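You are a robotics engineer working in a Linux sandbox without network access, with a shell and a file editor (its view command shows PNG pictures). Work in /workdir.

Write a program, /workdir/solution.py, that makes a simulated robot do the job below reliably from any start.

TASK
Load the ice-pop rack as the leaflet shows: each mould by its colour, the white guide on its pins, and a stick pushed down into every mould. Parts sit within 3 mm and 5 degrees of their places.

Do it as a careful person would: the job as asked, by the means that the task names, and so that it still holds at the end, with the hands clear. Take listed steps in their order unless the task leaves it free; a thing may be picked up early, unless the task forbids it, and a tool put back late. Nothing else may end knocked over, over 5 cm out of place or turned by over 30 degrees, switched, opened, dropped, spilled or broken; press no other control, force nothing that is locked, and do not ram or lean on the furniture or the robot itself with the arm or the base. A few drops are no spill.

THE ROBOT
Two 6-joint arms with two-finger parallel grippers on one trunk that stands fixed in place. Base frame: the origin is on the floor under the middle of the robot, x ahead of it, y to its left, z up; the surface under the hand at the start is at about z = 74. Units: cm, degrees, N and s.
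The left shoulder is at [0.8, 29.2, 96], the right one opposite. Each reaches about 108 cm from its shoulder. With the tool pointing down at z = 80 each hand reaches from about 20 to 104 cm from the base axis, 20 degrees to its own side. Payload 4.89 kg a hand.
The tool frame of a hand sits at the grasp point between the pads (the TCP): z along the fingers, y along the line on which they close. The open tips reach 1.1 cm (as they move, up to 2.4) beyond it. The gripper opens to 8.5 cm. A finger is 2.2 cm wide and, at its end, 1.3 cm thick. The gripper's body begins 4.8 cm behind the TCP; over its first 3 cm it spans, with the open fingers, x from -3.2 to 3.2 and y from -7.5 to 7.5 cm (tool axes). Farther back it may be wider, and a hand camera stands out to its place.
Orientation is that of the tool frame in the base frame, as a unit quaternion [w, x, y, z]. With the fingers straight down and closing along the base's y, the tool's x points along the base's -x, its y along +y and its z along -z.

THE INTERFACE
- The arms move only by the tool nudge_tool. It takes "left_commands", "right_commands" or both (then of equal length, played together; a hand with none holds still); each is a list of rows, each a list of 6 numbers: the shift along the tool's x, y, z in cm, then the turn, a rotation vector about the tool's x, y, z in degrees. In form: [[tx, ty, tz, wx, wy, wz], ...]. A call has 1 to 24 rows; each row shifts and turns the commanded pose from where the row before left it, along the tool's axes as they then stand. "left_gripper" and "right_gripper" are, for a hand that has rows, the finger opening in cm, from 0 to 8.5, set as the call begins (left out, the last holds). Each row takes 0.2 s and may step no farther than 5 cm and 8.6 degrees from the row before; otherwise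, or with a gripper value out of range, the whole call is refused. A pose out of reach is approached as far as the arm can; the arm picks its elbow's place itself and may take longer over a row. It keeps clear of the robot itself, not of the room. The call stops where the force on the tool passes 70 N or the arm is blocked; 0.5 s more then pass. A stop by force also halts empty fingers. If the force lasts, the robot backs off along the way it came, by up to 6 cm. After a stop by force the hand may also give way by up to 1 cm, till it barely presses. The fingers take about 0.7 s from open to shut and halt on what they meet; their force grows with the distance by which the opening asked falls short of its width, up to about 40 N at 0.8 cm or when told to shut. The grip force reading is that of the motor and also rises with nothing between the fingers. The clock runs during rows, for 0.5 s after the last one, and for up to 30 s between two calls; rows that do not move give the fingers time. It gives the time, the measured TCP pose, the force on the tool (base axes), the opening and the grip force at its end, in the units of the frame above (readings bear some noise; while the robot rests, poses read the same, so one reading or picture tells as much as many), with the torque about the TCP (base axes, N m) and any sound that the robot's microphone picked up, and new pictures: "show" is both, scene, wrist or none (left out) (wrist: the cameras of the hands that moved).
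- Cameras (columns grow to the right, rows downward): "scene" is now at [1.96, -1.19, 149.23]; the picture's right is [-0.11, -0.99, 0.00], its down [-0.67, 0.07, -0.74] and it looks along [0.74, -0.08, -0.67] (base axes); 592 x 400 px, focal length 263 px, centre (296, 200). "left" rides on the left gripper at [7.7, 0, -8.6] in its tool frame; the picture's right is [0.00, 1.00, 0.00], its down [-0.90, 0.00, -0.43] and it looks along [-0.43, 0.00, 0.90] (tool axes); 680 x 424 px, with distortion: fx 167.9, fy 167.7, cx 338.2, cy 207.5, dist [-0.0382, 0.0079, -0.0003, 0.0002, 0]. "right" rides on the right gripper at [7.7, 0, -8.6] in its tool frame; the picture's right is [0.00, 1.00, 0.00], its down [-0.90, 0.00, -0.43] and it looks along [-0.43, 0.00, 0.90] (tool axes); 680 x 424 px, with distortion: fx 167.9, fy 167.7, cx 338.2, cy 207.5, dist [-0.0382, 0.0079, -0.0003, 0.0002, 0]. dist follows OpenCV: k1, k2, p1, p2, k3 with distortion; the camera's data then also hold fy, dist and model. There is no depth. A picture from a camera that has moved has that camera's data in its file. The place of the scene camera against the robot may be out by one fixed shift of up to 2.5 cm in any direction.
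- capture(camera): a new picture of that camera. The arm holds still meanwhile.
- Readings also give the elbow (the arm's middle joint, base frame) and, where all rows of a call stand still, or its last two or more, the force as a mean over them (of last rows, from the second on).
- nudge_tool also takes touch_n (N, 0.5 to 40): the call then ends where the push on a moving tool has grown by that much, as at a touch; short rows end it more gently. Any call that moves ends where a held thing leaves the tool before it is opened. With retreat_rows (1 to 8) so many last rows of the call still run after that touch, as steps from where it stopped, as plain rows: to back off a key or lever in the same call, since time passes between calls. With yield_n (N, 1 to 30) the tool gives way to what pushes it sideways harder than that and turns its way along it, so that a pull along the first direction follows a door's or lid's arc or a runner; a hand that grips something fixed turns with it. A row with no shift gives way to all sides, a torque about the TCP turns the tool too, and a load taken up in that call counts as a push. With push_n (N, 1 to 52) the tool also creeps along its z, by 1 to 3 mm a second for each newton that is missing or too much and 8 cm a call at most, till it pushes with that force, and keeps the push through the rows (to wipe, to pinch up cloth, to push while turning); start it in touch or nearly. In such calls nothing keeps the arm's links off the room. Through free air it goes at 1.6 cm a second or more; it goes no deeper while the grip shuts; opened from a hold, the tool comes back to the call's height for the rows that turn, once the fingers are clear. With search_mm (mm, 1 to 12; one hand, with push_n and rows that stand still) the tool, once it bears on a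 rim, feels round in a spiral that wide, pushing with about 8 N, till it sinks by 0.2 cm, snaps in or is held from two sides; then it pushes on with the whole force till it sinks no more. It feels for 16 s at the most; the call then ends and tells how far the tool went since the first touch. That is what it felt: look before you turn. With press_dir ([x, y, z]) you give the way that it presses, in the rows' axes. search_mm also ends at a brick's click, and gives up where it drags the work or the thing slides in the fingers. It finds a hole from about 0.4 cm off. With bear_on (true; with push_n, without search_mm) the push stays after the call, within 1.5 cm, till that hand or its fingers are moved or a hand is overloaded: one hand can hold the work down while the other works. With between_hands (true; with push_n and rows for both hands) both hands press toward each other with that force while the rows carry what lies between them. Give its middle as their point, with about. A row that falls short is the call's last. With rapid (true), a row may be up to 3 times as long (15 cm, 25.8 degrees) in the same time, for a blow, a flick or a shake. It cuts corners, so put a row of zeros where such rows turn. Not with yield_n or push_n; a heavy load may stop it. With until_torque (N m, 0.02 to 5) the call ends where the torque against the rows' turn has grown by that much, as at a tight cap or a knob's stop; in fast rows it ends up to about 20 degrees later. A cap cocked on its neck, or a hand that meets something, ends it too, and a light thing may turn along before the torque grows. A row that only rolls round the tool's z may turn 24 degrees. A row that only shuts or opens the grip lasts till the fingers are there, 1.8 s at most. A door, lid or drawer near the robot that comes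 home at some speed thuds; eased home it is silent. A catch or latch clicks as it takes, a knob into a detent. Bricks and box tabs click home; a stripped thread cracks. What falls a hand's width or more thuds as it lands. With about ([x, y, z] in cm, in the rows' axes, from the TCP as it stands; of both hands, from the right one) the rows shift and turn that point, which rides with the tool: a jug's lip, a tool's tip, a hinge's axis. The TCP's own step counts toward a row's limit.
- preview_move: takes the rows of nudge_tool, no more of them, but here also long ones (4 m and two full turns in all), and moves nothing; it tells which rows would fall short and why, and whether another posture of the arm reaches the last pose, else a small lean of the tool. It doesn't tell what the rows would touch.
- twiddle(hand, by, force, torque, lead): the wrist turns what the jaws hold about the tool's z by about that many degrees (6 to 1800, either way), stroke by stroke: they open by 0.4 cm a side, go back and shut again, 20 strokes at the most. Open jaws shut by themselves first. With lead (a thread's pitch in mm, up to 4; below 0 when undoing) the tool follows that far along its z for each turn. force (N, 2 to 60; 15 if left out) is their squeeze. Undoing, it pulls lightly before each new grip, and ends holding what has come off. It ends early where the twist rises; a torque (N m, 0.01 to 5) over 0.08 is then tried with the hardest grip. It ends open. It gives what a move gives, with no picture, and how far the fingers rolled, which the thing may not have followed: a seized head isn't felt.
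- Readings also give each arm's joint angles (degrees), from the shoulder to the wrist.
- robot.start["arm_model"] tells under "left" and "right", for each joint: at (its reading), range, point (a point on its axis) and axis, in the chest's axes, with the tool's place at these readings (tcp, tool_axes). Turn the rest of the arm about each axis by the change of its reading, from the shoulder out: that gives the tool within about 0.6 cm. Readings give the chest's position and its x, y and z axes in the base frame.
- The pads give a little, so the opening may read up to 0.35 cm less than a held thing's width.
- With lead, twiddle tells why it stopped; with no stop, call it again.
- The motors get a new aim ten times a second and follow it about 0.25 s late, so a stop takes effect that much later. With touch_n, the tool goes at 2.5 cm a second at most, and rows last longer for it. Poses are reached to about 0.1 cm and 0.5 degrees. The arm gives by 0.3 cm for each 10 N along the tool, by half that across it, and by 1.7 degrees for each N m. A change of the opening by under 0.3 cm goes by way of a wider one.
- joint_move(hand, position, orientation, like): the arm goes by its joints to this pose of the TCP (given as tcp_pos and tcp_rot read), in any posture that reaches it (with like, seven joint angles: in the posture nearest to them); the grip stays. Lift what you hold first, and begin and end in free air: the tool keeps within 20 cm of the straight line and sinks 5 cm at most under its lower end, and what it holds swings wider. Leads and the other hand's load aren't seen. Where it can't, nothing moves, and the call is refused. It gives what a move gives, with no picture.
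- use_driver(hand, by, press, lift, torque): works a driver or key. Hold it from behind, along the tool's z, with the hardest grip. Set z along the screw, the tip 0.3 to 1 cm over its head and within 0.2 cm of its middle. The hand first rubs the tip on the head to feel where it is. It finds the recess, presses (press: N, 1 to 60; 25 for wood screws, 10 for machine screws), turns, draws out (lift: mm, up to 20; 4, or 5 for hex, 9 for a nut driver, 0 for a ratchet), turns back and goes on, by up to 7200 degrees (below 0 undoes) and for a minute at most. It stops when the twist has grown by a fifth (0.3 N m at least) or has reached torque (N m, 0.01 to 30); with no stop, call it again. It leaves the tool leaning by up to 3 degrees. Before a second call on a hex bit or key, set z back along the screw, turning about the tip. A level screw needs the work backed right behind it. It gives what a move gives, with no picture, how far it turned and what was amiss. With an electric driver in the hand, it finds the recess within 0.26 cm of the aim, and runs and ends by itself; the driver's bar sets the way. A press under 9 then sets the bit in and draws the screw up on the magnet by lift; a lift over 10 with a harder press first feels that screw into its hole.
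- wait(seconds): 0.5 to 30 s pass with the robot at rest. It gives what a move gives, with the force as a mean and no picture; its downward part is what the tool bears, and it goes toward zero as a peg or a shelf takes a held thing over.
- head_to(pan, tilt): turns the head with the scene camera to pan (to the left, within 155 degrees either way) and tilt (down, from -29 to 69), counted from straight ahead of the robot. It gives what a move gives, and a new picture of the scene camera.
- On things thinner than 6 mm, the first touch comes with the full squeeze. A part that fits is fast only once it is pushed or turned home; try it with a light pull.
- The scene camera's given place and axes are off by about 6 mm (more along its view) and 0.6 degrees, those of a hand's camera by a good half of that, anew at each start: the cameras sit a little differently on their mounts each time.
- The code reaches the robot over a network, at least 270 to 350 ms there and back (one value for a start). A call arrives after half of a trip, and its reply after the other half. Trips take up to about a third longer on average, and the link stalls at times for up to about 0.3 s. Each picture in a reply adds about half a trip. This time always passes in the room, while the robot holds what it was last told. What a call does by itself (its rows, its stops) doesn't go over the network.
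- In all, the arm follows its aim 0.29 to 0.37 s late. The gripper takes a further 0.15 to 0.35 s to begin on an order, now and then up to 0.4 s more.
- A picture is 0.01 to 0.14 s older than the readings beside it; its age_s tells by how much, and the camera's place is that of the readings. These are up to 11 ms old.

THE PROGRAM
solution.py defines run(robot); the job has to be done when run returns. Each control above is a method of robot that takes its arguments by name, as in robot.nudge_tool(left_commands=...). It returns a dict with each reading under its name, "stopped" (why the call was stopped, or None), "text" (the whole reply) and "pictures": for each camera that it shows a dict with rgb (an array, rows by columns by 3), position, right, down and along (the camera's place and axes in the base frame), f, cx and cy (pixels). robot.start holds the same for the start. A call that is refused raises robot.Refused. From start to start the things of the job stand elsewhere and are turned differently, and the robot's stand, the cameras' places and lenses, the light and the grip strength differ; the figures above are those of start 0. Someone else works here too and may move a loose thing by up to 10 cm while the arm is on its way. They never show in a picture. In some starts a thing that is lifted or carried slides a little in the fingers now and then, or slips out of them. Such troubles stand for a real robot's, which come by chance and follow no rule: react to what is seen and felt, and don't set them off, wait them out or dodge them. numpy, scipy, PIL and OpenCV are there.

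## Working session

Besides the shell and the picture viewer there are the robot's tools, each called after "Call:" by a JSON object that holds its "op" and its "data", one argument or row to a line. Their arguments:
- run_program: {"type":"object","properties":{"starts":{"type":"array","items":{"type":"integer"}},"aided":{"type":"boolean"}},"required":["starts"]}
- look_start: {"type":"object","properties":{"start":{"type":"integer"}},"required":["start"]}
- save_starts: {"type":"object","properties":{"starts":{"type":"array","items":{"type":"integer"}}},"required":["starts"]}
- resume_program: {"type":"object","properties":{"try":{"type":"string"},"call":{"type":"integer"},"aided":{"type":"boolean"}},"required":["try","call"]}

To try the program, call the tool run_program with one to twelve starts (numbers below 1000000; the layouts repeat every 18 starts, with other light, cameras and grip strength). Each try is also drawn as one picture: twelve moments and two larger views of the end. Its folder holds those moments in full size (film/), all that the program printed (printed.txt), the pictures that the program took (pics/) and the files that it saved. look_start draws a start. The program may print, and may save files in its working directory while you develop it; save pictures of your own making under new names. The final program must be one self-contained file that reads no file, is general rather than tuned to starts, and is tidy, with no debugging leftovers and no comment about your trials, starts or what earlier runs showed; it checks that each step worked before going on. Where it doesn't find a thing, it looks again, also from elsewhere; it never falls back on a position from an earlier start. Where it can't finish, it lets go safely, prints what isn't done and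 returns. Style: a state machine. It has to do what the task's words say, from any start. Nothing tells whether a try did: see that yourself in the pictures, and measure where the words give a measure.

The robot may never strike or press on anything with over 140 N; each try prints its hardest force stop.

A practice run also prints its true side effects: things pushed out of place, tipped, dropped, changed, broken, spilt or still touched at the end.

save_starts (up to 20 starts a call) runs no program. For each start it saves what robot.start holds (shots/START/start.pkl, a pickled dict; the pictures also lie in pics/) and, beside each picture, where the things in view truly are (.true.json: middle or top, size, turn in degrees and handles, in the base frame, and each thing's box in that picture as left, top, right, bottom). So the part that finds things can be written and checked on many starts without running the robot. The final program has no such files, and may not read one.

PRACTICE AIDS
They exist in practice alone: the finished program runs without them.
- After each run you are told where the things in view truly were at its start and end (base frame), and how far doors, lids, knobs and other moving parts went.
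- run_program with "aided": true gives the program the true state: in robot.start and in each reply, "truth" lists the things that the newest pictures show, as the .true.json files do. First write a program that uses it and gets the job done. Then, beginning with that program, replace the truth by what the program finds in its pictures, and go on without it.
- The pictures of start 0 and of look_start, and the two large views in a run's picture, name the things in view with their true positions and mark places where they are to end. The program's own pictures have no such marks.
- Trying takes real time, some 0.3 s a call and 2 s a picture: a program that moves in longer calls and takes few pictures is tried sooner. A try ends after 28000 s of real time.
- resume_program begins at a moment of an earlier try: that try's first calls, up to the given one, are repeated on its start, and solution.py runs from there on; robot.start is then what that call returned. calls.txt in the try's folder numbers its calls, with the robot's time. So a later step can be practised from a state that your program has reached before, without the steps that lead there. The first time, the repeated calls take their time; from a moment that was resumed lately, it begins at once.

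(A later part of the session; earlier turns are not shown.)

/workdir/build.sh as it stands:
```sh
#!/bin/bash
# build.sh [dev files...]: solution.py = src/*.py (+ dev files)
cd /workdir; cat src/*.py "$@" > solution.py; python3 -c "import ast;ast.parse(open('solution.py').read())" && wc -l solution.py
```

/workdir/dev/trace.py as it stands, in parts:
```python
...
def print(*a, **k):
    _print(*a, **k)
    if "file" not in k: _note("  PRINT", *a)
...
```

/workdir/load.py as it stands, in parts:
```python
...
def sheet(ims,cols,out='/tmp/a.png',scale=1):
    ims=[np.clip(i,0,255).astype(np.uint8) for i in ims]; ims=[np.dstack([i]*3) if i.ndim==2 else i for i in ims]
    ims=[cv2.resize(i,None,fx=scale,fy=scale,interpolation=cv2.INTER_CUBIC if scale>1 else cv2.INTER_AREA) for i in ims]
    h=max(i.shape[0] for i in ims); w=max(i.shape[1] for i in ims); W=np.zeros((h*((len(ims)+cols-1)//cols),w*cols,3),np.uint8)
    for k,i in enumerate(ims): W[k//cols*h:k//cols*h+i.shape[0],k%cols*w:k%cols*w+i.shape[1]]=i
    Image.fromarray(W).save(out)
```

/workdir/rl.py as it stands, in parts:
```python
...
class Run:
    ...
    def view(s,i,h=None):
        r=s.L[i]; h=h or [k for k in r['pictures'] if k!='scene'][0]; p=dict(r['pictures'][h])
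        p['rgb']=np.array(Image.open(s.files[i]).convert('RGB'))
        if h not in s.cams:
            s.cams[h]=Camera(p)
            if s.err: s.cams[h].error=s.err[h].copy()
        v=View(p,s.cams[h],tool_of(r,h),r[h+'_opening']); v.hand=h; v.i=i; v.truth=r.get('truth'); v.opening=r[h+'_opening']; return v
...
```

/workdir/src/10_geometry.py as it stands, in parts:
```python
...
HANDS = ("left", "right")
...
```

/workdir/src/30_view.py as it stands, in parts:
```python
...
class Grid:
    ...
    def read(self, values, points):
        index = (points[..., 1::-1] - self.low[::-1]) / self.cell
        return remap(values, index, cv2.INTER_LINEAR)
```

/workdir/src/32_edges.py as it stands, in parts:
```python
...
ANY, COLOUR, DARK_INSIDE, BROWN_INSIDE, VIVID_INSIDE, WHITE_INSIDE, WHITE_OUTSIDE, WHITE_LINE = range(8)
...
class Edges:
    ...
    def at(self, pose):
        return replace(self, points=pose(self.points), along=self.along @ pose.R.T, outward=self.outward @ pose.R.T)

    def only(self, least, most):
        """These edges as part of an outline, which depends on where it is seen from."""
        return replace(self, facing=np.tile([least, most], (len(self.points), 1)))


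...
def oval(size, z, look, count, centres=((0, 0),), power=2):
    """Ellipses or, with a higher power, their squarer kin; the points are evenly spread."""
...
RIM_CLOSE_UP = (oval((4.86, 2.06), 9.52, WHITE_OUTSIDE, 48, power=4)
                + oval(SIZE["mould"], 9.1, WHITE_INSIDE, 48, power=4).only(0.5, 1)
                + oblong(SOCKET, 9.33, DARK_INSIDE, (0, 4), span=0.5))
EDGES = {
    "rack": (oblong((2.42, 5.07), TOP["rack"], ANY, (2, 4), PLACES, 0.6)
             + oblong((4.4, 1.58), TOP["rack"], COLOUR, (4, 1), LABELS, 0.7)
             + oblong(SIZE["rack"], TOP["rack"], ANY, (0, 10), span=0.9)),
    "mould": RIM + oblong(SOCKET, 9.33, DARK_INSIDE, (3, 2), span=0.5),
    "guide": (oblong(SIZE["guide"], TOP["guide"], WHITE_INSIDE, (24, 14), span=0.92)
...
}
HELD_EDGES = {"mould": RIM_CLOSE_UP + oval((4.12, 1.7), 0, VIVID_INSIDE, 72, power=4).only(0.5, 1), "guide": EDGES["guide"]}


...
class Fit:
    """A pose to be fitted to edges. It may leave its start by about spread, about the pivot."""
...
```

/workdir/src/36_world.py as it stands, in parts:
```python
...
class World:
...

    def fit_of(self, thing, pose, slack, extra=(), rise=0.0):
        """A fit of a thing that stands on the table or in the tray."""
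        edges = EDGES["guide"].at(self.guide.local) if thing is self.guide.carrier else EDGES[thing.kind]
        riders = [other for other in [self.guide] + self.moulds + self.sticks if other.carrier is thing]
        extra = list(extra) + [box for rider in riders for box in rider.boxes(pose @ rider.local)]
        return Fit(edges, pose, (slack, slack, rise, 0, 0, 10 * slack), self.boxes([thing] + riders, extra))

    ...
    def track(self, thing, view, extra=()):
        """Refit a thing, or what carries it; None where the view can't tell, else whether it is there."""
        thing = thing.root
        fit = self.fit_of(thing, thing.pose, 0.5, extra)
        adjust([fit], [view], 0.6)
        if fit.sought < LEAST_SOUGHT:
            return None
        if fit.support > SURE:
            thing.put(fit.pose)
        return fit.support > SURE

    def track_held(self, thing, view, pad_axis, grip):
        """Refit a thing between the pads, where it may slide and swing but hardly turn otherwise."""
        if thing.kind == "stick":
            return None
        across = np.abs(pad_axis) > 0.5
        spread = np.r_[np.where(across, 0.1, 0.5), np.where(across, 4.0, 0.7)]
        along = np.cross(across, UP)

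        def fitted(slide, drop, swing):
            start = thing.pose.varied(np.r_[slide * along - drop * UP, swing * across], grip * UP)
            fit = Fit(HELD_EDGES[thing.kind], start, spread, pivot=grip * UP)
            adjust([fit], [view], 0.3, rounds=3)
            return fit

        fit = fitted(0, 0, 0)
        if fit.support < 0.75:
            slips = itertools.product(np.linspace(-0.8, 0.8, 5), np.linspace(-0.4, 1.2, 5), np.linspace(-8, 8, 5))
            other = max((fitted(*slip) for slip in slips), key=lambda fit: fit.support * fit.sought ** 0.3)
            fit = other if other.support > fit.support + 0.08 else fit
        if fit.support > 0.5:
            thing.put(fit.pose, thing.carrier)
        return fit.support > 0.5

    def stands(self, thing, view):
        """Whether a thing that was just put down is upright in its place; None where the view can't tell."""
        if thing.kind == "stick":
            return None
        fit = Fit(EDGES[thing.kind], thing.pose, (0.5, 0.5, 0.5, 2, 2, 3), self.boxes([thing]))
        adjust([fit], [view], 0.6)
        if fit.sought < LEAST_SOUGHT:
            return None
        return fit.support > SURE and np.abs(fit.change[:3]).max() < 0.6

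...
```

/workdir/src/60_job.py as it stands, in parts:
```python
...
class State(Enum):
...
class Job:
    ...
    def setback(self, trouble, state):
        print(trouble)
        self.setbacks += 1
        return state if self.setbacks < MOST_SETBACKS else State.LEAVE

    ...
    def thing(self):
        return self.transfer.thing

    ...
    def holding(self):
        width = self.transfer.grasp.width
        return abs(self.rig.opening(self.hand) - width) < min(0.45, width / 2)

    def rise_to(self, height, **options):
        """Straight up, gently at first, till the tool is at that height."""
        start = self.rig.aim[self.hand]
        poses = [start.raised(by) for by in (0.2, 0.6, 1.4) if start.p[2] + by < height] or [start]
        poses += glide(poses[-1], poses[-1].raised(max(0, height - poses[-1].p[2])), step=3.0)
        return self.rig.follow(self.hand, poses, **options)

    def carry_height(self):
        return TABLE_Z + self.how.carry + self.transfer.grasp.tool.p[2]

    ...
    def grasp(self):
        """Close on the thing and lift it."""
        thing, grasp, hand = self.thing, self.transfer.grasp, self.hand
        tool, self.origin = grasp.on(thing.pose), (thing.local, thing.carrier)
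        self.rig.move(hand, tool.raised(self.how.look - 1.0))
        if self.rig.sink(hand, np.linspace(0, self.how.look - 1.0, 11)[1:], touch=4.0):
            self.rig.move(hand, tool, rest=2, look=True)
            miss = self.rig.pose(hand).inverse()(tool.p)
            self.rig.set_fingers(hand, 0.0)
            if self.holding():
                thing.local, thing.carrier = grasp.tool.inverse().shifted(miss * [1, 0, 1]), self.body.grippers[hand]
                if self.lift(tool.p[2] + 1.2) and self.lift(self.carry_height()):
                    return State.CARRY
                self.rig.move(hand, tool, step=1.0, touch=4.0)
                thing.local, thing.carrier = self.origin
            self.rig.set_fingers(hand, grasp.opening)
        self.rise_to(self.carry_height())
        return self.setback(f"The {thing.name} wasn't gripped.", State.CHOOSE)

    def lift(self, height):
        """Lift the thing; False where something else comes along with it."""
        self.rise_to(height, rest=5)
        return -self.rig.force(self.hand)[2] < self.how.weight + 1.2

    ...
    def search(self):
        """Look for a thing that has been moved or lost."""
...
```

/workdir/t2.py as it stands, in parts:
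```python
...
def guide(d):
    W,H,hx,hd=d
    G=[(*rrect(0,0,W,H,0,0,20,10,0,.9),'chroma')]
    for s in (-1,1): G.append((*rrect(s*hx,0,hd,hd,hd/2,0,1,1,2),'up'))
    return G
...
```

```bash
cd /workdir && python3 - <<'E'
import re
p='src/32_edges.py'; s=open(p).read()
s=s.replace('''HELD_EDGES = {"mould": RIM_CLOSE_UP + oval((4.12, 1.7), 0, VIVID_INSIDE, 72, power=4).only(0.5, 1), "guide": EDGES["guide"]}
''','''CLOSE_EDGES = {**EDGES, "mould": RIM_CLOSE_UP}
HELD_EDGES = {**EDGES, "mould": RIM_CLOSE_UP + oval((4.12, 1.7), 0, VIVID_INSIDE, 72, power=4).only(0.5, 1)}
''')
open(p,'w').write(s)
p='src/36_world.py'; s=open(p).read()
s=s.replace('''    def fit_of(self, thing, pose, slack, extra=(), rise=0.0):
        """A fit of a thing that stands on the table or in the tray."""
        edges = EDGES["guide"].at(self.guide.local) if thing is self.guide.carrier else EDGES[thing.kind]
''','''    def fit_of(self, thing, pose, slack, extra=(), rise=0.0, models=EDGES):
        """A fit of a thing that stands on the table or in the tray."""
        edges = models["guide"].at(self.guide.local) if thing is self.guide.carrier else models[thing.kind]
''')
s=s.replace("fit = self.fit_of(thing, thing.pose, 0.5, extra)\n","fit = self.fit_of(thing, thing.pose, 0.5, extra, models=CLOSE_EDGES)\n")
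s=s.replace("fit = Fit(EDGES[thing.kind], thing.pose, (0.5, 0.5, 0.5, 2, 2, 3)","fit = Fit(CLOSE_EDGES[thing.kind], thing.pose, (0.5, 0.5, 0.5, 2, 2, 3)")
s=s.replace("if fit.support < 0.75:","if fit.support < 0.68:").replace("fit.support + 0.08 else fit","fit.support + 0.12 else fit")
open(p,'w').write(s)
E
./build.sh dev/trace.py; cat load.py
```

```text
1584 solution.py
import glob,pickle,json,time,sys
for _f in sorted(glob.glob('/workdir/src/*.py')): exec(compile(open(_f).read(),_f,'exec'))
exec(open('/workdir/lay.py').read())
from PIL import Image
np.set_printoptions(precision=2,suppress=True,linewidth=170)
def tool_of(r,h):
    w,x,y,z=r[h+'_tcp_rot']; return Pose(r[h+'_tcp_pos'],Rotation.from_quat([x,y,z,w]).as_matrix())
def load_views(path):
    cams={}; out=[]
    for i,r in enumerate(pickle.load(open(path,'rb'))):
        for h,p in (r.get('pictures') or {}).items():
            if h=='scene': continue
            cams.setdefault(h,Camera(p)); v=View(p,cams[h],tool_of(r,h),r[h+'_opening']); v.tag=r.get('tag','start'); v.hand=h; v.i=i; v.truth=r.get('truth'); out.append(v)
    return out,cams
def sheet(ims,cols,out='/tmp/a.png',scale=1):
    ims=[np.clip(i,0,255).astype(np.uint8) for i in ims]; ims=[np.dstack([i]*3) if i.ndim==2 else i for i in ims]
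    ims=[cv2.resize(i,None,fx=scale,fy=scale,interpolation=cv2.INTER_CUBIC if scale>1 else cv2.INTER_AREA) for i in ims]
    h=max(i.shape[0] for i in ims); w=max(i.shape[1] for i in ims); W=np.zeros((h*((len(ims)+cols-1)//cols),w*cols,3),np.uint8)
    for k,i in enumerate(ims): W[k//cols*h:k//cols*h+i.shape[0],k%cols*w:k%cols*w+i.shape[1]]=i
    Image.fromarray(W).save(out)
```

Call:
{"op": "run_program", "data": {
  "starts": [0,1,7,9,10,11],
  "aided": true
}}

```text
start 0: the program ran to its end; ended at 984 s after 362 calls; force stops 0; side effects: none; picture: runs/011_start0/film.png
truly, at the start (base frame, cm): ice-pop rack middle [76.9, -21.3, 79.9], turned -88.0 degrees; mamey mould middle [94.5, 9.3, 78.7], turned 17.0 degrees; mamey mould middle [73.7, 8.4, 79.2], turned -90.0 degrees; lime mould middle [99.6, -2.2, 78.7], turned 76.0 degrees; lime mould middle [70.3, 24.2, 78.7], turned -65.0 degrees; hibiscus mould middle [81.7, 8.4, 79.2], turned -90.0 degrees; hibiscus mould middle [73.6, -2.0, 79.2], turned -90.0 degrees; pineapple mould middle [88.1, 15.1, 78.7], turned -105.0 degrees; pineapple mould middle [73.6, 3.2, 79.2], turned -90.0 degrees; slotted stick guide middle [94.7, -20.0, 75.7], turned -90.0 degrees; ice-pop stick middle [75.4, -42.0, 80.4], turned -87.0 degrees; ice-pop stick middle [80.4, -41.9, 80.4], turned -87.0 degrees; ice-pop stick middle [75.6, -45.6, 80.4], turned -87.0 degrees; ice-pop stick middle [80.6, -45.5, 80.4], turned -87.0 degrees; ice-pop stick middle [75.8, -49.2, 80.4], turned -87.0 degrees; ice-pop stick middle [80.8, -49.1, 80.4], turned -87.0 degrees
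truly, at the end (base frame, cm): ice-pop rack middle [76.9, -21.3, 79.9], turned -88.0 degrees; mamey mould middle [73.2, -13.2, 79.4], turned 93.0 degrees; mamey mould middle [80.0, -13.0, 79.4], turned -88.0 degrees; lime mould middle [73.3, -18.8, 79.4], turned 92.0 degrees; lime mould middle [80.2, -18.5, 79.4], turned -87.0 degrees; hibiscus mould middle [73.5, -24.3, 79.4], turned -88.0 degrees; hibiscus mould middle [80.4, -23.9, 79.4], turned -87.0 degrees; pineapple mould middle [73.8, -29.7, 79.4], turned -87.0 degrees; pineapple mould middle [80.6, -29.5, 79.4], turned -87.0 degrees; slotted stick guide middle [76.9, -21.3, 85.9], turned -88.0 degrees; ice-pop stick middle [80.0, -12.9, 83.7], turned -88.0 degrees; ice-pop stick middle [80.2, -18.4, 83.7], turned -87.0 degrees; ice-pop stick middle [73.4, -18.6, 83.7], turned -88.0 degrees; ice-pop stick middle [73.2, -13.2, 83.7], turned -87.0 degrees
The stick stopped 6.8 cm above its place.
The rack is loaded.

start 1: the program ran to its end; ended at 773 s after 282 calls; force stops 0; side effects: none; picture: runs/011_start1/film.png
truly, at the start (base frame, cm): ice-pop rack middle [75.8, -21.6, 79.9], turned -84.0 degrees; mamey mould middle [84.2, 2.9, 79.2], turned -90.0 degrees; mamey mould middle [69.2, 6.7, 78.7], turned -4.0 degrees; lime mould middle [84.2, -2.3, 79.2], turned -90.0 degrees; lime mould middle [74.5, 19.7, 78.7], turned -36.0 degrees; hibiscus mould middle [84.2, 8.1, 79.2], turned -90.0 degrees; hibiscus mould middle [76.2, -2.3, 79.2], turned -90.0 degrees; pineapple mould middle [84.2, 13.3, 79.2], turned -90.0 degrees; pineapple mould middle [68.3, 0.8, 78.7], turned -90.0 degrees; slotted stick guide middle [97.8, -26.0, 75.7], turned -78.0 degrees; ice-pop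 stick middle [75.2, -45.8, 80.4], turned -93.0 degrees; ice-pop stick middle [80.1, -46.2, 80.4], turned -93.0 degrees; ice-pop stick middle [75.0, -49.4, 80.4], turned -93.0 degrees; ice-pop stick middle [80.0, -49.8, 80.4], turned -93.0 degrees; ice-pop stick middle [74.8, -53.0, 80.4], turned -93.0 degrees; ice-pop stick middle [79.8, -53.4, 80.4], turned -93.0 degrees
truly, at the end (base frame, cm): ice-pop rack middle [75.8, -21.6, 79.9], turned -84.0 degrees; mamey mould middle [71.4, -13.7, 79.4], turned -84.0 degrees; mamey mould middle [78.2, -13.0, 79.4], turned -84.0 degrees; lime mould middle [78.8, -18.4, 79.4], turned -83.0 degrees; lime mould middle [72.0, -19.3, 79.4], turned -84.0 degrees; hibiscus mould middle [72.6, -24.8, 79.4], turned -84.0 degrees; hibiscus mould middle [79.4, -24.0, 79.4], turned -83.0 degrees; pineapple mould middle [73.4, -30.2, 79.4], turned -84.0 degrees; pineapple mould middle [80.1, -29.4, 79.4], turned -83.0 degrees; slotted stick guide middle [75.8, -21.6, 85.9], turned -83.0 degrees; ice-pop stick middle [79.5, -24.0, 83.7], turned -83.0 degrees; ice-pop stick middle [80.1, -29.4, 83.7], turned -83.0 degrees; ice-pop stick middle [78.7, -18.5, 83.7], turned -83.0 degrees; ice-pop stick middle [78.1, -13.1, 83.7], turned -83.0 degrees; ice-pop stick middle [73.3, -30.2, 83.7], turned -83.0 degrees; ice-pop stick middle [79.9, -53.3, 80.4], turned -92.0 degrees
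The stick left the fingers.
The stick wasn't found again.
Not in the rack: stick, stick, stick

start 7: the program ran to its end; ended at 916 s after 333 calls; force stops 0; side effects: none; picture: runs/011_start7/film.png
truly, at the start (base frame, cm): ice-pop rack middle [64.7, -12.5, 79.9], turned -90.0 degrees; mamey mould middle [81.4, 10.2, 78.7], turned 170.0 degrees; mamey mould middle [63.6, 16.0, 79.2], turned -92.0 degrees; lime mould middle [71.3, 5.4, 79.2], turned -92.0 degrees; lime mould middle [64.1, 34.1, 78.7], turned -57.0 degrees; hibiscus mould middle [71.6, 15.8, 79.2], turned -92.0 degrees; hibiscus mould middle [63.3, 5.6, 79.2], turned -92.0 degrees; pineapple mould middle [88.8, 26.5, 78.7], turned 120.0 degrees; pineapple mould middle [63.4, 10.8, 79.2], turned -92.0 degrees; slotted stick guide middle [85.8, -10.3, 75.7], turned -93.0 degrees; ice-pop stick middle [71.8, -29.8, 80.4], turned -96.0 degrees; ice-pop stick middle [76.7, -30.6, 80.4], turned -96.0 degrees; ice-pop stick middle [71.4, -33.4, 80.4], turned -96.0 degrees; ice-pop stick middle [76.3, -34.2, 80.4], turned -96.0 degrees; ice-pop stick middle [71.0, -37.0, 80.4], turned -96.0 degrees; ice-pop stick middle [75.9, -37.7, 80.4], turned -96.0 degrees
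truly, at the end (base frame, cm): ice-pop rack middle [64.7, -12.5, 79.9], turned -90.0 degrees; mamey mould middle [61.3, -4.2, 79.4], turned 90.0 degrees; lime mould middle [61.4, -9.7, 79.4], turned -90.0 degrees; hibiscus mould middle [61.3, -15.2, 79.4], turned -90.0 degrees; pineapple mould middle [61.3, -20.8, 79.4], turned 90.0 degrees; slotted stick guide middle [64.8, -12.5, 85.9], turned -90.0 degrees; ice-pop stick middle [61.3, -20.7, 83.7], turned -90.0 degrees; ice-pop stick middle [68.2, -4.3, 83.7], turned -90.0 degrees; ice-pop stick middle [68.1, -9.8, 83.7], turned -89.0 degrees; ice-pop stick middle [68.1, -15.2, 83.7], turned -90.0 degrees; ice-pop stick middle [68.1, -20.7, 83.7], turned -90.0 degrees; ice-pop stick middle [61.4, -15.2, 83.7], turned -90.0 degrees; ice-pop stick middle [61.4, -9.7, 83.7], turned -90.0 degrees; ice-pop stick middle [61.4, -4.3, 83.7], turned 90.0 degrees; guide cap middle [64.2, 46.0, 75.4], turned -90.0 degrees; cross handle middle [61.7, 60.0, 74.9], turned -90.0 degrees
The rack is loaded.

start 9: the program ran to its end; ended at 1025 s after 379 calls; force stops 0; side effects: none; picture: runs/011_start9/film.png
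truly, at the start (base frame, cm): ice-pop rack middle [65.6, -18.6, 79.9], turned -92.0 degrees; mamey mould middle [91.2, 9.2, 78.7], turned -143.0 degrees; mamey mould middle [66.2, 13.1, 79.2], turned -90.0 degrees; lime mould middle [84.2, 6.9, 78.7], turned -38.0 degrees; lime mould middle [57.9, 20.4, 78.7], turned -14.0 degrees; hibiscus mould middle [74.2, 13.1, 79.2], turned -90.0 degrees; hibiscus mould middle [66.2, 2.7, 79.2], turned -90.0 degrees; pineapple mould middle [63.5, 31.2, 78.7], turned 100.0 degrees; pineapple mould middle [66.2, 7.9, 79.2], turned -90.0 degrees; slotted stick guide middle [83.4, -14.9, 75.7], turned -92.0 degrees; ice-pop stick middle [73.8, -37.6, 80.4], turned -87.0 degrees; ice-pop stick middle [78.8, -37.6, 80.4], turned -87.0 degrees; ice-pop stick middle [73.9, -41.2, 80.4], turned -87.0 degrees; ice-pop stick middle [78.9, -41.2, 80.4], turned -87.0 degrees; ice-pop stick middle [74.1, -44.8, 80.4], turned -87.0 degrees; ice-pop stick middle [79.1, -44.8, 80.4], turned -87.0 degrees
truly, at the end (base frame, cm): ice-pop rack middle [65.6, -18.6, 79.9], turned -92.0 degrees; mamey mould middle [62.5, -10.2, 79.4], turned -92.0 degrees; lime mould middle [62.4, -15.7, 79.4], turned -92.0 degrees; hibiscus mould middle [62.1, -21.1, 79.5], turned -92.0 degrees; pineapple mould middle [61.9, -26.7, 79.4], turned 87.0 degrees; slotted stick guide middle [65.6, -18.6, 85.9], turned -92.0 degrees; ice-pop stick middle [69.2, -10.6, 83.7], turned -92.0 degrees; ice-pop stick middle [69.0, -16.1, 83.7], turned -92.0 degrees; ice-pop stick middle [68.8, -21.5, 83.7], turned -92.0 degrees; ice-pop stick middle [68.7, -26.9, 83.7], turned -92.0 degrees; ice-pop stick middle [62.1, -21.3, 83.7], turned 88.0 degrees; ice-pop stick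 middle [62.0, -26.7, 83.7], turned 88.0 degrees; ice-pop stick middle [62.5, -10.3, 83.7], turned 88.0 degrees; ice-pop stick middle [62.3, -15.8, 83.7], turned -92.0 degrees; cross handle middle [61.7, 55.0, 74.9], turned -90.0 degrees; guide cap middle [64.2, 41.0, 75.4], turned -90.0 degrees
The lime mould left the fingers.
The rack is loaded.

start 10: the program ran to its end; ended at 1002 s after 397 calls; force stops 0; side effects: none; picture: runs/011_start10/film.png
truly, at the start (base frame, cm): ice-pop rack middle [81.4, -27.6, 79.9], turned -91.0 degrees; mamey mould middle [89.2, -2.1, 79.2], turned -90.0 degrees; mamey mould middle [73.4, -1.5, 78.7], turned -148.0 degrees; lime mould middle [99.5, -11.0, 78.7], turned -93.0 degrees; lime mould middle [81.2, 8.3, 79.2], turned -90.0 degrees; hibiscus mould middle [89.2, 3.1, 79.2], turned -90.0 degrees; hibiscus mould middle [81.2, -7.3, 79.2], turned -90.0 degrees; pineapple mould middle [88.1, 17.1, 78.7], turned 4.0 degrees; pineapple mould middle [81.2, -2.1, 79.2], turned -90.0 degrees; slotted stick guide middle [104.0, -28.6, 75.7], turned -93.0 degrees; ice-pop stick middle [88.7, -47.0, 80.4], turned -111.0 degrees; ice-pop stick middle [93.2, -49.0, 80.4], turned -111.0 degrees; ice-pop stick middle [87.4, -50.4, 80.4], turned -111.0 degrees; ice-pop stick middle [92.0, -52.4, 80.4], turned -111.0 degrees; ice-pop stick middle [86.1, -53.8, 80.4], turned -111.0 degrees; ice-pop stick middle [90.7, -55.8, 80.4], turned -111.0 degrees
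truly, at the end (base frame, cm): ice-pop rack middle [81.4, -27.6, 79.9], turned -91.0 degrees; mamey mould middle [78.1, -19.3, 79.4], turned -91.0 degrees; mamey mould middle [84.9, -19.4, 79.4], turned 90.0 degrees; lime mould middle [78.1, -24.9, 79.4], turned -90.0 degrees; lime mould middle [84.8, -25.0, 79.4], turned -91.0 degrees; hibiscus mould middle [77.9, -30.4, 79.4], turned -91.0 degrees; hibiscus mould middle [84.7, -30.4, 79.4], turned -91.0 degrees; pineapple mould middle [78.0, -35.9, 79.4], turned -90.0 degrees; pineapple mould middle [84.8, -36.0, 79.4], turned -91.0 degrees; slotted stick guide middle [81.4, -27.6, 85.9], turned -91.0 degrees; ice-pop stick middle [77.9, -30.3, 83.7], turned -90.0 degrees; ice-pop stick middle [77.9, -35.9, 83.7], turned -90.0 degrees; ice-pop stick middle [84.9, -19.5, 83.7], turned -90.0 degrees; ice-pop stick middle [84.8, -25.0, 83.7], turned -90.0 degrees; ice-pop stick middle [84.7, -36.0, 83.7], turned -91.0 degrees; ice-pop stick middle [84.7, -30.5, 83.7], turned -90.0 degrees
The guide stopped 1.7 cm above its place.
The rack is loaded.

start 11: the program ran to its end; ended at 950 s after 363 calls; force stops 0; side effects: none; picture: runs/011_start11/film.png
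truly, at the start (base frame, cm): ice-pop rack middle [77.4, -28.9, 79.9], turned -90.0 degrees; mamey mould middle [85.6, -3.4, 79.2], turned -92.0 degrees; mamey mould middle [69.1, -1.1, 78.7], turned 113.0 degrees; lime mould middle [85.4, -8.6, 79.2], turned -92.0 degrees; lime mould middle [69.9, 14.3, 78.7], turned 139.0 degrees; hibiscus mould middle [85.8, 1.8, 79.2], turned -92.0 degrees; hibiscus mould middle [68.7, -8.3, 78.7], turned 139.0 degrees; pineapple mould middle [79.3, 14.7, 78.7], turned -109.0 degrees; pineapple mould middle [77.6, -3.1, 79.2], turned -92.0 degrees; slotted stick guide middle [94.4, -26.2, 75.7], turned -90.0 degrees; ice-pop stick middle [91.6, -44.3, 80.4], turned -99.0 degrees; ice-pop stick middle [91.0, -47.9, 80.4], turned -99.0 degrees; ice-pop stick middle [90.4, -51.4, 80.4], turned -99.0 degrees; ice-pop stick middle [95.3, -52.5, 80.4], turned -99.0 degrees; ice-pop stick middle [89.8, -55.0, 80.4], turned -99.0 degrees; ice-pop stick middle [94.8, -55.8, 80.4], turned -99.0 degrees
truly, at the end (base frame, cm): ice-pop rack middle [77.4, -28.9, 79.9], turned -90.0 degrees; mamey mould middle [74.2, -20.7, 79.4], turned -91.0 degrees; mamey mould middle [80.9, -20.5, 79.4], turned 90.0 degrees; lime mould middle [80.8, -26.2, 79.4], turned -90.0 degrees; lime mould middle [74.0, -26.1, 79.4], turned 90.0 degrees; hibiscus mould middle [74.0, -31.6, 79.4], turned -90.0 degrees; hibiscus mould middle [80.9, -31.6, 79.4], turned 89.0 degrees; pineapple mould middle [74.1, -37.2, 79.4], turned 90.0 degrees; pineapple mould middle [80.8, -37.2, 79.4], turned -90.0 degrees; slotted stick guide middle [77.5, -28.9, 85.9], turned -90.0 degrees; ice-pop stick middle [74.1, -37.1, 83.7], turned -90.0 degrees; ice-pop stick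 middle [74.0, -26.1, 83.7], turned -90.0 degrees; ice-pop stick middle [80.8, -20.6, 83.7], turned -90.0 degrees; ice-pop stick middle [80.8, -26.1, 83.7], turned -90.0 degrees; ice-pop stick middle [80.9, -31.6, 83.7], turned -90.0 degrees; ice-pop stick middle [80.8, -37.1, 83.7], turned -90.0 degrees
The hibiscus mould left the fingers.
The pineapple mould stopped 5.4 cm above its place.
The rack is loaded.
```

```bash
cd /workdir; for s in 1 9 11; do echo == $s; grep -n -B9 -A6 "left the fingers" runs/011_start$s/trace.txt | cut -c1-230; done
```

```text
== 1
200-[266 727] INSERT -> RELEASE cpu 0.2 
201-[268 733]   stands stick None err [ 0.02 -0.02 -0.  ] lean 0.0/0 dyaw -0.5
202-[268 733] RELEASE -> CHOOSE cpu 0.0 
203-[268 733] CHOOSE -> APPROACH cpu 0.4 stick at [ 79.73 -53.07  74.7 ] right w1.0 tilt 15 yaw -92 cost 7.2 final True goal [-2.75  3.4   4.  ]
204-[269 736]   track stick True 1.00/68 d[ 0.01 -0.08 -0.   -0.   -0.   -0.41] err [-0.01  0.11 -0.  ] lean 0.0/0 dyaw -0.9
205-[270 739]   track stick True 0.99/68 d[-0.05  0.03 -0.   -0.   -0.    0.24] err [-0.03  0.07 -0.  ] lean 0.0/0 dyaw -0.6
206-[270 739] APPROACH -> GRASP cpu 0.2 
207-[276 752]   STOP stopped in row 5 (right hand): the held thing left the tool; [] [ 79.72 -52.72  88.91] F [-0.7  0.2  0.4] 0.0
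208-[276 752] GRASP -> CARRY cpu 0.0 
209:[278 756]   PRINT The stick left the fingers.
210-[278 756] CARRY -> SEARCH cpu 0.0 
211-[281 769]   PRINT The stick wasn't found again.
212-[281 769] SEARCH -> LEAVE cpu 0.2 
213-[282 773]   PRINT Not in the rack: stick, stick, stick
214-[282 773] LEAVE -> DONE cpu 0.0 
== 9
21-[33 121]   track lime mould True 1.00/63 d[ 0.01 -0.03  0.    0.    0.    0.06] err [-0.01 -0.02 -0.06] lean 0.0/0 dyaw 0.5
22-[34 124]   track lime mould True 0.73/63 d[ 0.01 -0.02  0.    0.   -0.    0.34] err [ 0.02 -0.03 -0.06] lean 0.0/0 dyaw 0.9
23-[34 124] APPROACH -> GRASP cpu 0.1 
24-[40 138] GRASP -> CARRY cpu 0.0 
25-[41 141] CARRY -> INSERT cpu 0.0 
26-[41 141]   track_held lime mould True 0.98/47 d[-0.05 -0.03  0.03 -0.18  0.27 -0.11] err [-0.08 -0.08 -0.11] lean 0.2/0 dyaw -0.3 local [ 0.1  -0.06  9.56]
27-[41 141]   track rack True 0.95/164 d[-0.01 -0.02 -0.   -0.   -0.    0.09] err [ 0.02  0.02 -0.  ] lean 0.0/0 dyaw -0.2
28-[43 145]   track_held lime mould True 0.98/47 d[ 0.04 -0.04  0.04 -0.06  0.02 -0.09] err [-0.05 -0.03 -0.  ] lean 0.2/0 dyaw -0.4 local [ 0.06 -0.11  9.52]
29-[43 145]   track rack True 0.95/157 d[-0.01 -0.03 -0.   -0.   -0.   -0.07] err [ 0.05  0.01 -0.  ] lean 0.0/0 dyaw -0.2
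30:[46 154]   PRINT The lime mould left the fingers.
31-[46 154] INSERT -> SEARCH cpu 0.3 
32-[48 162]   find lime mould True 1.00/42 d[-0.12 -0.11  0.15  0.   -0.   -1.66] err [-0.04 -1.18 -0.6 ] lean 0.0/14 dyaw 0.3
33-[48 162] SEARCH -> CHOOSE cpu 0.2 
34-[48 162] CHOOSE -> APPROACH cpu 1.4 lime mould at [ 69.16 -17.08  74.25] left w2.4 tilt -0 yaw -2 cost 0.1 final True goal [ 2.75 -3.4   0.7 ]
35-[50 172]   track lime mould True 1.00/63 d[ 0.05  0.01  0.    0.   -0.   -0.21] err [ 0.01 -1.17 -0.6 ] lean 0.0/14 dyaw 0.1
36-[51 174]   track lime mould True 0.79/63 d[ 0.07  0.02  0.    0.   -0.    0.86] err [ 0.08 -1.15 -0.6 ] lean 0.0/14 dyaw 1.0
== 11
59-[83 247] INSERT -> RELEASE cpu 0.2 
60-[85 253]   stands lime mould True 1.00/63 d[-0.34  0.    0.18  0.02  0.78  0.6 ] err [0.14 0.03 0.05] lean 0.0/0 dyaw -0.3
61-[85 253] RELEASE -> CHOOSE cpu 0.1 
62-[85 253] CHOOSE -> APPROACH cpu 0.8 hibiscus mould at [68.69 -8.25 73.94] right w2.4 tilt -0 yaw 49 cost 0.0 final True goal [-2.75 -3.4   0.7 ]
63-[86 257]   track hibiscus mould True 1.00/63 d[ 0.01  0.08 -0.   -0.    0.    0.3 ] err [-0.06  0.1  -0.01] lean 0.0/0 dyaw 0.4
64-[87 259]   track hibiscus mould True 0.87/63 d[-0.   -0.03  0.   -0.   -0.   -0.2 ] err [-0.04  0.09 -0.01] lean 0.0/0 dyaw 0.2
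65-[87 259] APPROACH -> GRASP cpu 0.1 
66-[93 274]   STOP stopped in row 9 (right hand): the held thing left the tool; [] [68.5  -8.27 94.88] F [-0.1 -0.3 -0.1] 0.0
67-[93 274] GRASP -> CARRY cpu 0.0 
68:[95 277]   PRINT The hibiscus mould left the fingers.
69-[95 277] CARRY -> SEARCH cpu 0.0 
70-[97 284]   find hibiscus mould True 1.00/42 d[-0.03  0.05  0.02 -0.    0.    4.2 ] err [-0.07 -0.03  0.3 ] lean 0.0/0 dyaw 0.2
71-[97 284] SEARCH -> CHOOSE cpu 0.2 
72-[97 284] CHOOSE -> APPROACH cpu 1.0 hibiscus mould at [68.73 -8.53 74.25] right w2.4 tilt -0 yaw 49 cost 0.0 final True goal [-2.75 -3.4   0.7 ]
73-[99 293]   track hibiscus mould True 1.00/63 d[-0.06  0.03 -0.   -0.    0.   -0.37] err [-0.13 -0.06  0.3 ] lean 0.0/0 dyaw -0.2
74-[100 295]   track hibiscus mould True 0.87/63 d[-0.04  0.03 -0.   -0.    0.    0.14] err [-0.18 -0.07  0.3 ] lean 0.0/0 dyaw -0.0
```

View /workdir/runs/011_start1/film.png

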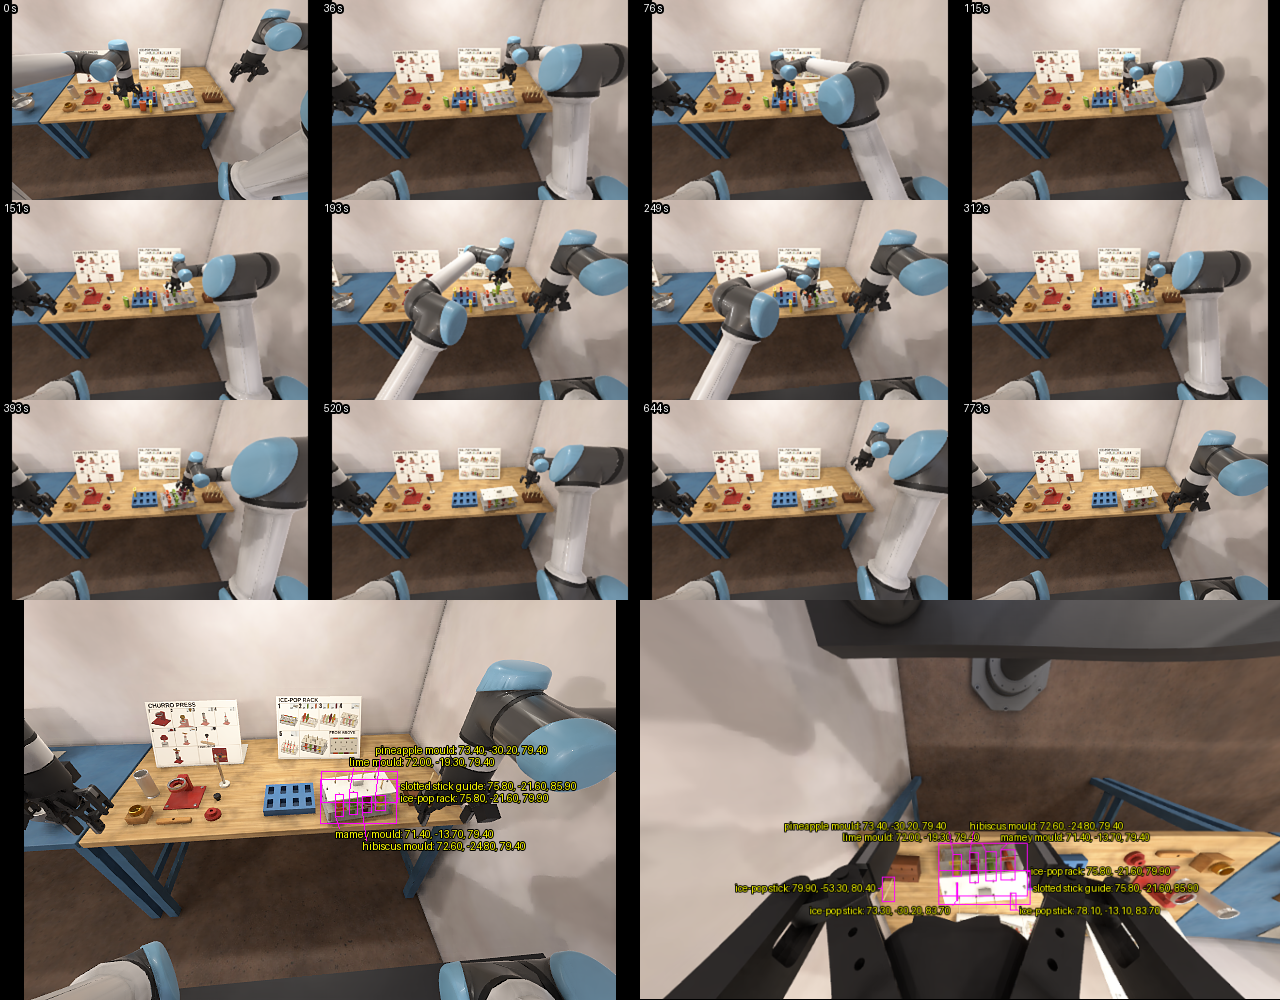

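```bash
cd /workdir && cat > ev.py <<'E'
exec(open('rl.py').read())
R=Run(sys.argv[1])
for i in range(int(sys.argv[2]),int(sys.argv[3])+1):
    r=R.L[i]; kw=r['call'][1]; h='left' if 'left_commands' in kw else 'right'; rows=np.array(kw.get(h+'_commands',[[0]*6]))
    print(i,'%.1f'%r['time'],h[0],len(rows),rows.sum(0)[:3],{k:v for k,v in kw.items() if 'comm' not in k and v!='none'},np.array(r[h+'_tcp_pos']),'F',np.array(r.get(h+'_mean force') or r[h+'_contact_force']),'op',r[h+'_opening'],r[h+'_gripper_force'],(r['stopped'] or '')[:70],[l for l in r['text'].splitlines() if 'heard' in l or 'sound' in l])
E
python3 ev.py 011_start9 43 47; python3 ev.py 011_start11 90 94; python3 ev.py 011_start1 273 277; grep -h "STOP\|PRINT" runs/011_start*/trace.txt | cut -c1-170; sed -n 36,50p runs/011_start9/trace.txt | cut -c1-200
```

```text
43 145.0 l 7 [ 0.03 -0.02  6.2 ] {'show': 'wrist'} [ 69.18 -15.67  90.77] F [-0.08 -0.07 -1.23] op 2.36 35.5  []
44 146.9 l 3 [ 0.01 -0.15  0.44] {} [ 69.17 -15.96  90.38] F [-0.08 -0.2  -1.  ] op 2.36 34.7  []
45 151.6 l 24 [ 0.03 -0.02  5.81] {'touch_n': 4.0} [ 69.24 -15.91  86.81] F [-0.7  2.   4.8] op 0.02 28.7 stopped in row 20 (left hand): the force on the tool changed by as muc []
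46 154.0 l 7 [ -0.05   0.04 -10.19] {} [ 69.06 -15.79  96.73] F [-0.2 -0.6 -0.3] op 0.02 28.1  []
47 158.3 l 16 [ 30.27  60.36 -10.95] {} [ 39.87  45.05 107.43] F [-0.1  0.6  0.5] op 0.02 28.3  []
90 265.5 r 3 [0. 0. 0.] {'show': 'wrist'} [68.61 -8.25 83.47] F [ 0.09  0.02 -0.25] op 3.67 0.1  []
91 268.4 r 4 [0. 0. 0.] {'right_gripper': 0.0} [68.61 -8.26 83.47] F [-0.26 -0.1  -0.03] op 2.37 34.9  []
92 271.0 r 8 [-0.01  0.   -1.25] {} [68.66 -8.25 84.8 ] F [-0.21  0.02 -0.97] op 2.31 34.6  []
93 273.5 r 13 [ -0.06   0.01 -12.26] {} [68.5  -8.27 94.88] F [-0.1 -0.3 -0.1] op 0.0 28.0 stopped in row 9 (right hand): the held thing left the tool; the comma []
94 275.2 r 4 [0. 0. 0.] {} [68.48 -8.26 94.91] F [-0.05  0.09  0.16] op 0.0 28.2  []
273 745.1 r 3 [0. 0. 0.] {'show': 'wrist'} [ 79.82 -52.55  86.62] F [-0.09 -0.13 -0.06] op 2.27 0.0  []
274 747.4 r 4 [0. 0. 0.] {'right_gripper': 0.0} [ 79.82 -52.55  86.62] F [0.05 0.03 0.03] op 1.02 42.6  []
275 750.0 r 8 [-0.31  0.   -1.18] {} [ 79.86 -52.62  88.28] F [-0.16  0.61  5.87] op 0.0 32.6  []
276 751.7 r 14 [ -3.85   0.04 -14.39] {} [ 79.72 -52.72  88.91] F [-0.7  0.2  0.4] op 0.0 34.3 stopped in row 5 (right hand): the held thing left the tool; the comma []
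277 753.4 r 4 [0. 0. 0.] {} [ 79.73 -52.68  88.93] F [ 0.    0.03 -0.28] op 0.0 34.6  []
[276 754]   PRINT The stick stopped 6.8 cm above its place.
[362 984]   PRINT The rack is loaded.
[276 752]   STOP stopped in row 5 (right hand): the held thing left the tool; [] [ 79.72 -52.72  88.91] F [-0.7  0.2  0.4] 0.0
[278 756]   PRINT The stick left the fingers.
[281 769]   PRINT The stick wasn't found again.
[282 773]   PRINT Not in the rack: stick, stick, stick
[192 528]   PRINT The guide stopped 1.7 cm above its place.
[397 1002]   PRINT The rack is loaded.
[93 274]   STOP stopped in row 9 (right hand): the held thing left the tool; [] [68.5  -8.27 94.88] F [-0.1 -0.3 -0.1] 0.0
[95 277]   PRINT The hibiscus mould left the fingers.
[168 477]   PRINT The pineapple mould stopped 5.4 cm above its place.
[363 950]   PRINT The rack is loaded.
[333 916]   PRINT The rack is loaded.
[46 154]   PRINT The lime mould left the fingers.
[379 1024]   PRINT The rack is loaded.
[51 174]   track lime mould True 0.79/63 d[ 0.07  0.02  0.    0.   -0.    0.86] err [ 0.08 -1.15 -0.6 ] lean 0.0/14 dyaw 1.0
[51 174] APPROACH -> GRASP cpu 0.1 
[57 188] GRASP -> CARRY cpu 0.0 
[58 190] CARRY -> INSERT cpu 0.0 
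[58 190]   track_held lime mould True 1.00/43 d[-0.18 -0.08  0.06  0.36 -0.05 -0.18] err [-0.02 -0.1  -0.03] lean 0.4/0 dyaw -0.4 local [ 0.3  -0.02  9.48]
[58 190]   track rack True 0.95/164 d[-0.04  0.02 -0.   -0.   -0.    0.02] err [ 0.03 -0.02 -0.  ] lean 0.0/0 dyaw -0.2
[60 194]   track_held lime mould True 1.00/43 d[ 0.    0.02  0.01  0.18 -0.06 -0.09] err [-0.   -0.   -0.05] lean 0.6/1 dyaw -0.4 local [0.28 0.03 9.47]
[60 194]   track rack True 0.94/157 d[ 0.02 -0.01 -0.   -0.   -0.   -0.02] err [ 0.04 -0.   -0.  ] lean 0.0/0 dyaw -0.2
[65 207]   press True 0.68->0.68 [0.2 0.4 3.7] [ 0.2 -0.8  7. ]
[65 207] INSERT -> RELEASE cpu 0.2 
[67 212]   stands lime mould True 1.00/63 d[-0.2  -0.    0.2  -0.01  0.73 -0.34] err [0.04 0.02 0.05] lean 0.0/0 dyaw -0.2
[67 212] RELEASE -> CHOOSE cpu 0.1 
[67 212] CHOOSE -> APPROACH cpu 1.3 lime mould at [57.91 20.37 73.89] left w2.4 tilt -0 yaw 76 cost 0.0 final True goal [2.75 3.4  0.7 ]
[68 218]   track lime mould True 1.00/63 d[ 0.01 -0.02  0.    0.   -0.    0.52] err [ 0.03 -0.02 -0.06] lean 0.0/0 dyaw 0.1
[69 220]   track lime mould True 0.92/63 d[ 0.    0.05  0.    0.    0.   -0.21] err [-0.02 -0.01 -0.06] lean 0.0/0 dyaw -0.1
```

```bash
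cd /workdir && cat > jumps.py <<'E'
exec(open('rl.py').read())
for run in sys.argv[1:]:
    R=Run(run); known={}
    for i,r in enumerate(R.L):
        if not r.get('truth') or not r['pictures']: continue
        tools=[np.array(r[h+'_tcp_pos']) for h in HANDS]
        rack=[t for t in r['truth'] if 'pop rack' in t['name']]
        for t in r['truth']:
            c=np.array(t['centre']); K=known.setdefault(t['name'],[])
            if not K or min(np.linalg.norm(c-k) for k in K)>0.8:
                if i>6 and c[2]<82 and min(np.linalg.norm(c-x) for x in tools)>0 and not (abs(c[2]-79.43)<.1 and 'mould' in t['name']) and K and ('stick' not in t['name'] or 'guide' in t['name'] or c[2]<79): print(run,i,t['name'],c,t['tilt'],'nearest old %.1f'%min(np.linalg.norm(c-k) for k in K))
                K.append(c)
E
python3 jumps.py 011_start{0,1,7,9,10,11}; grep -h "track_held" runs/011_start*/trace.txt | awk '{print}' | grep -v "stick None" | python3 -c "
import sys,re
import numpy as np
for l in sys.stdin:
    m=re.search(r'err \[([^\]]*)\] lean ([\d.]+)/(\d+).*local \[([^\]]*)\]',l)
    if not m: print(l[:150]); continue
    e=np.array(m[1].split(),float)
    if abs(e).max()>.22 or int(m[3])>1: print(l.strip()[:200])
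"; echo; grep -h "track_held stick" runs/011_start*/trace.txt | python3 -c "
import sys,re
import numpy as np
n=0
for l in sys.stdin:
    m=re.search(r'err \[([^\]]*)\] lean ([\d.]+)/(\d+).*local \[([^\]]*)\]',l)
    e=np.array(m[1].split(),float); n+=1
    if n%2==0: print(e,m[3],end=' ')
"
```

```text
011_start0 157 pineapple mould [74.  20.2 80.2] 0 nearest old 11.8
011_start0 163 pineapple mould [74.1 20.  78.7] 0 nearest old 1.5
011_start9 48 lime mould [ 69.2 -15.9  79.6] 14 nearest old 6.4
011_start10 150 pineapple mould [74. 14. 80.] 0 nearest old 12.2
011_start10 156 pineapple mould [74.1 13.9 78.7] 0 nearest old 1.3
[185 516]   track_held guide True 0.74/93 d[ 0.02  0.32  0.19  0.32  0.26 -0.01] err [-0.27 -0.02  0.17] lean 0.4/0 dyaw 0.2 local [1.37 0.   3.1 ]
[187 519]   track_held guide True 0.83/93 d[ 0.01 -0.01  0.01 -0.02  0.01  0.02] err [-0.27 -0.03  0.19] lean 0.4/0 dyaw 0.2 local [1.36 0.02 3.09]
[194 531]   track_held guide True 0.83/93 d[ 0.02  0.01 -0.03  0.06 -0.04 -0.01] err [-0.22 -0.02  0.23] lean 0.3/0 dyaw -0.3 local [1.38 0.04 3.1 ]
[76 238]   track_held lime mould True 0.68/47 d[ 0.21 -0.06  0.16  0.28  1.5  -0.1 ] err [ 0.14 -0.04 -0.56] lean 1.3/0 dyaw -0.3 local [-0.09 -0.01  9.5 ]
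[78 242]   track_held lime mould True 0.74/46 d[ 0.04 -0.04 -0.03  0.09 -0.04 -0.05] err [ 0.19 -0.1  -0.66] lean 0.2/1 dyaw -0.3 local [-0.13 -0.04  9.54]

[ 0.04 -0.02  0.06] 0 [0.04 0.02 0.  ] 0 [-0.05 -0.03 -0.  ] 0 [0.06 0.01 0.01] 0 [ 0.12  0.04 -0.03] 0 [-0.07  0.03 -0.02] 0 [ 0.05 -0.05 -0.05] 0 [-0.1   5.34 12.78] 0 [-0.08 -0.05 -0.05] 0 [ 0.04 -0.06  0.07] 0 [ 0.05 -0.04  0.02] 0 [ 0.02 -0.06 -0.02] 0 [-0.01  0.12 -0.06] 1 [ 0.26 -0.01  0.07] 0 [ 0.1  -0.03 -0.01] 1 [ 0.11 -0.01 -0.01] 1 [0.23 0.01 0.07] 0 [ 0.16 -0.01 -0.02] 0 [ 0.22 -0.04 -0.02] 0 [ 0.29  5.56 12.78] 0 [-6.550e+00  1.000e-02  1.277e+01] 0 [-0.01  0.01  0.01] 0 [ 0.08 -0.02  0.05] 0 [ 0.09 -0.04 -0.  ] 0 [0.09 0.01 0.  ] 0 [-0.02  0.01  0.02] 0 [-0.04  5.64 12.88] 0 [-0.01 -0.01  0.01] 0 [ 0.26  5.41 12.77] 0 [ 0.05 -0.03  0.  ] 0 [-0.07 -0.02 -0.02] 0 [ 0.15  0.02 -0.02] 0 [-0.06 -0.01 -0.04] 1 [ 0.1  -0.   -0.07] 0 [ 0.02 -0.01 -0.06] 0 [-0.04  5.75 12.64] 1 [-6.58  0.13 13.05] 1 [-0.07 -0.01 -0.05] 0 [ 0.02 -0.03  0.02] 0 [-0.08 -0.02  0.06] 0 [ 0.06 -0.01  0.  ] 0 [0.01 0.15 0.03] 1 [-0.02  0.09 -0.06] 0 [1.000e-02 5.720e+00 1.285e+01] 3 [-6.56  0.34 12.82] 0 
```

```bash
cd /workdir && sed -i 's/if i>6 and/if i>0 and/' jumps.py && python3 jumps.py 011_start{0,1,7,9,10,11} 009_start{2,3,4,5,6,8}; python3 - <<'E'
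p='src/60_job.py'; s=open(p).read()
s=s.replace('''                if self.lift(tool.p[2] + 1.2) and self.lift(self.carry_height()):
                    return State.CARRY
''','''                if self.lift(tool.p[2] + 1.2) and self.lift(self.carry_height()):
                    if thing.kind == "stick" and not self.holding():
                        thing.local, thing.carrier = self.origin
                        self.rise_to(self.carry_height())
                        return self.setback("The stick left the fingers in the lift.", State.CHOOSE)
                    return State.CARRY
''')
open(p,'w').write(s)
E
./build.sh dev/trace.py; python3 - <<'E'
import os; os.chdir('/workdir')
exec(open('rl.py').read())
R=Run('011_start0')
import re
idx=[int(re.match(r'\[(\d+)',l)[1]) for l in open('runs/011_start0/trace.txt') if 'track_held stick' in l]
print(idx)
ims=[R.view(i).rgb[100:424,170:510] for i in (idx[0],idx[1],idx[-2],idx[-1])]
sheet(ims,2,scale=1.8)
E
```

```text
011_start0 157 pineapple mould [74.  20.2 80.2] 0 nearest old 11.8
011_start0 163 pineapple mould [74.1 20.  78.7] 0 nearest old 1.5
011_start9 48 lime mould [ 69.2 -15.9  79.6] 14 nearest old 6.4
011_start10 150 pineapple mould [74. 14. 80.] 0 nearest old 12.2
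011_start10 156 pineapple mould [74.1 13.9 78.7] 0 nearest old 1.3
009_start3 27 slotted stick guide [101.9  -4.1  76.8] 0 nearest old 2.4
009_start3 33 slotted stick guide [101.9  -4.   75.7] 0 nearest old 1.1
1588 solution.py
[208, 210, 226, 228, 248, 250, 270, 272, 278, 294, 296, 316, 318, 333, 335, 350, 352]
```

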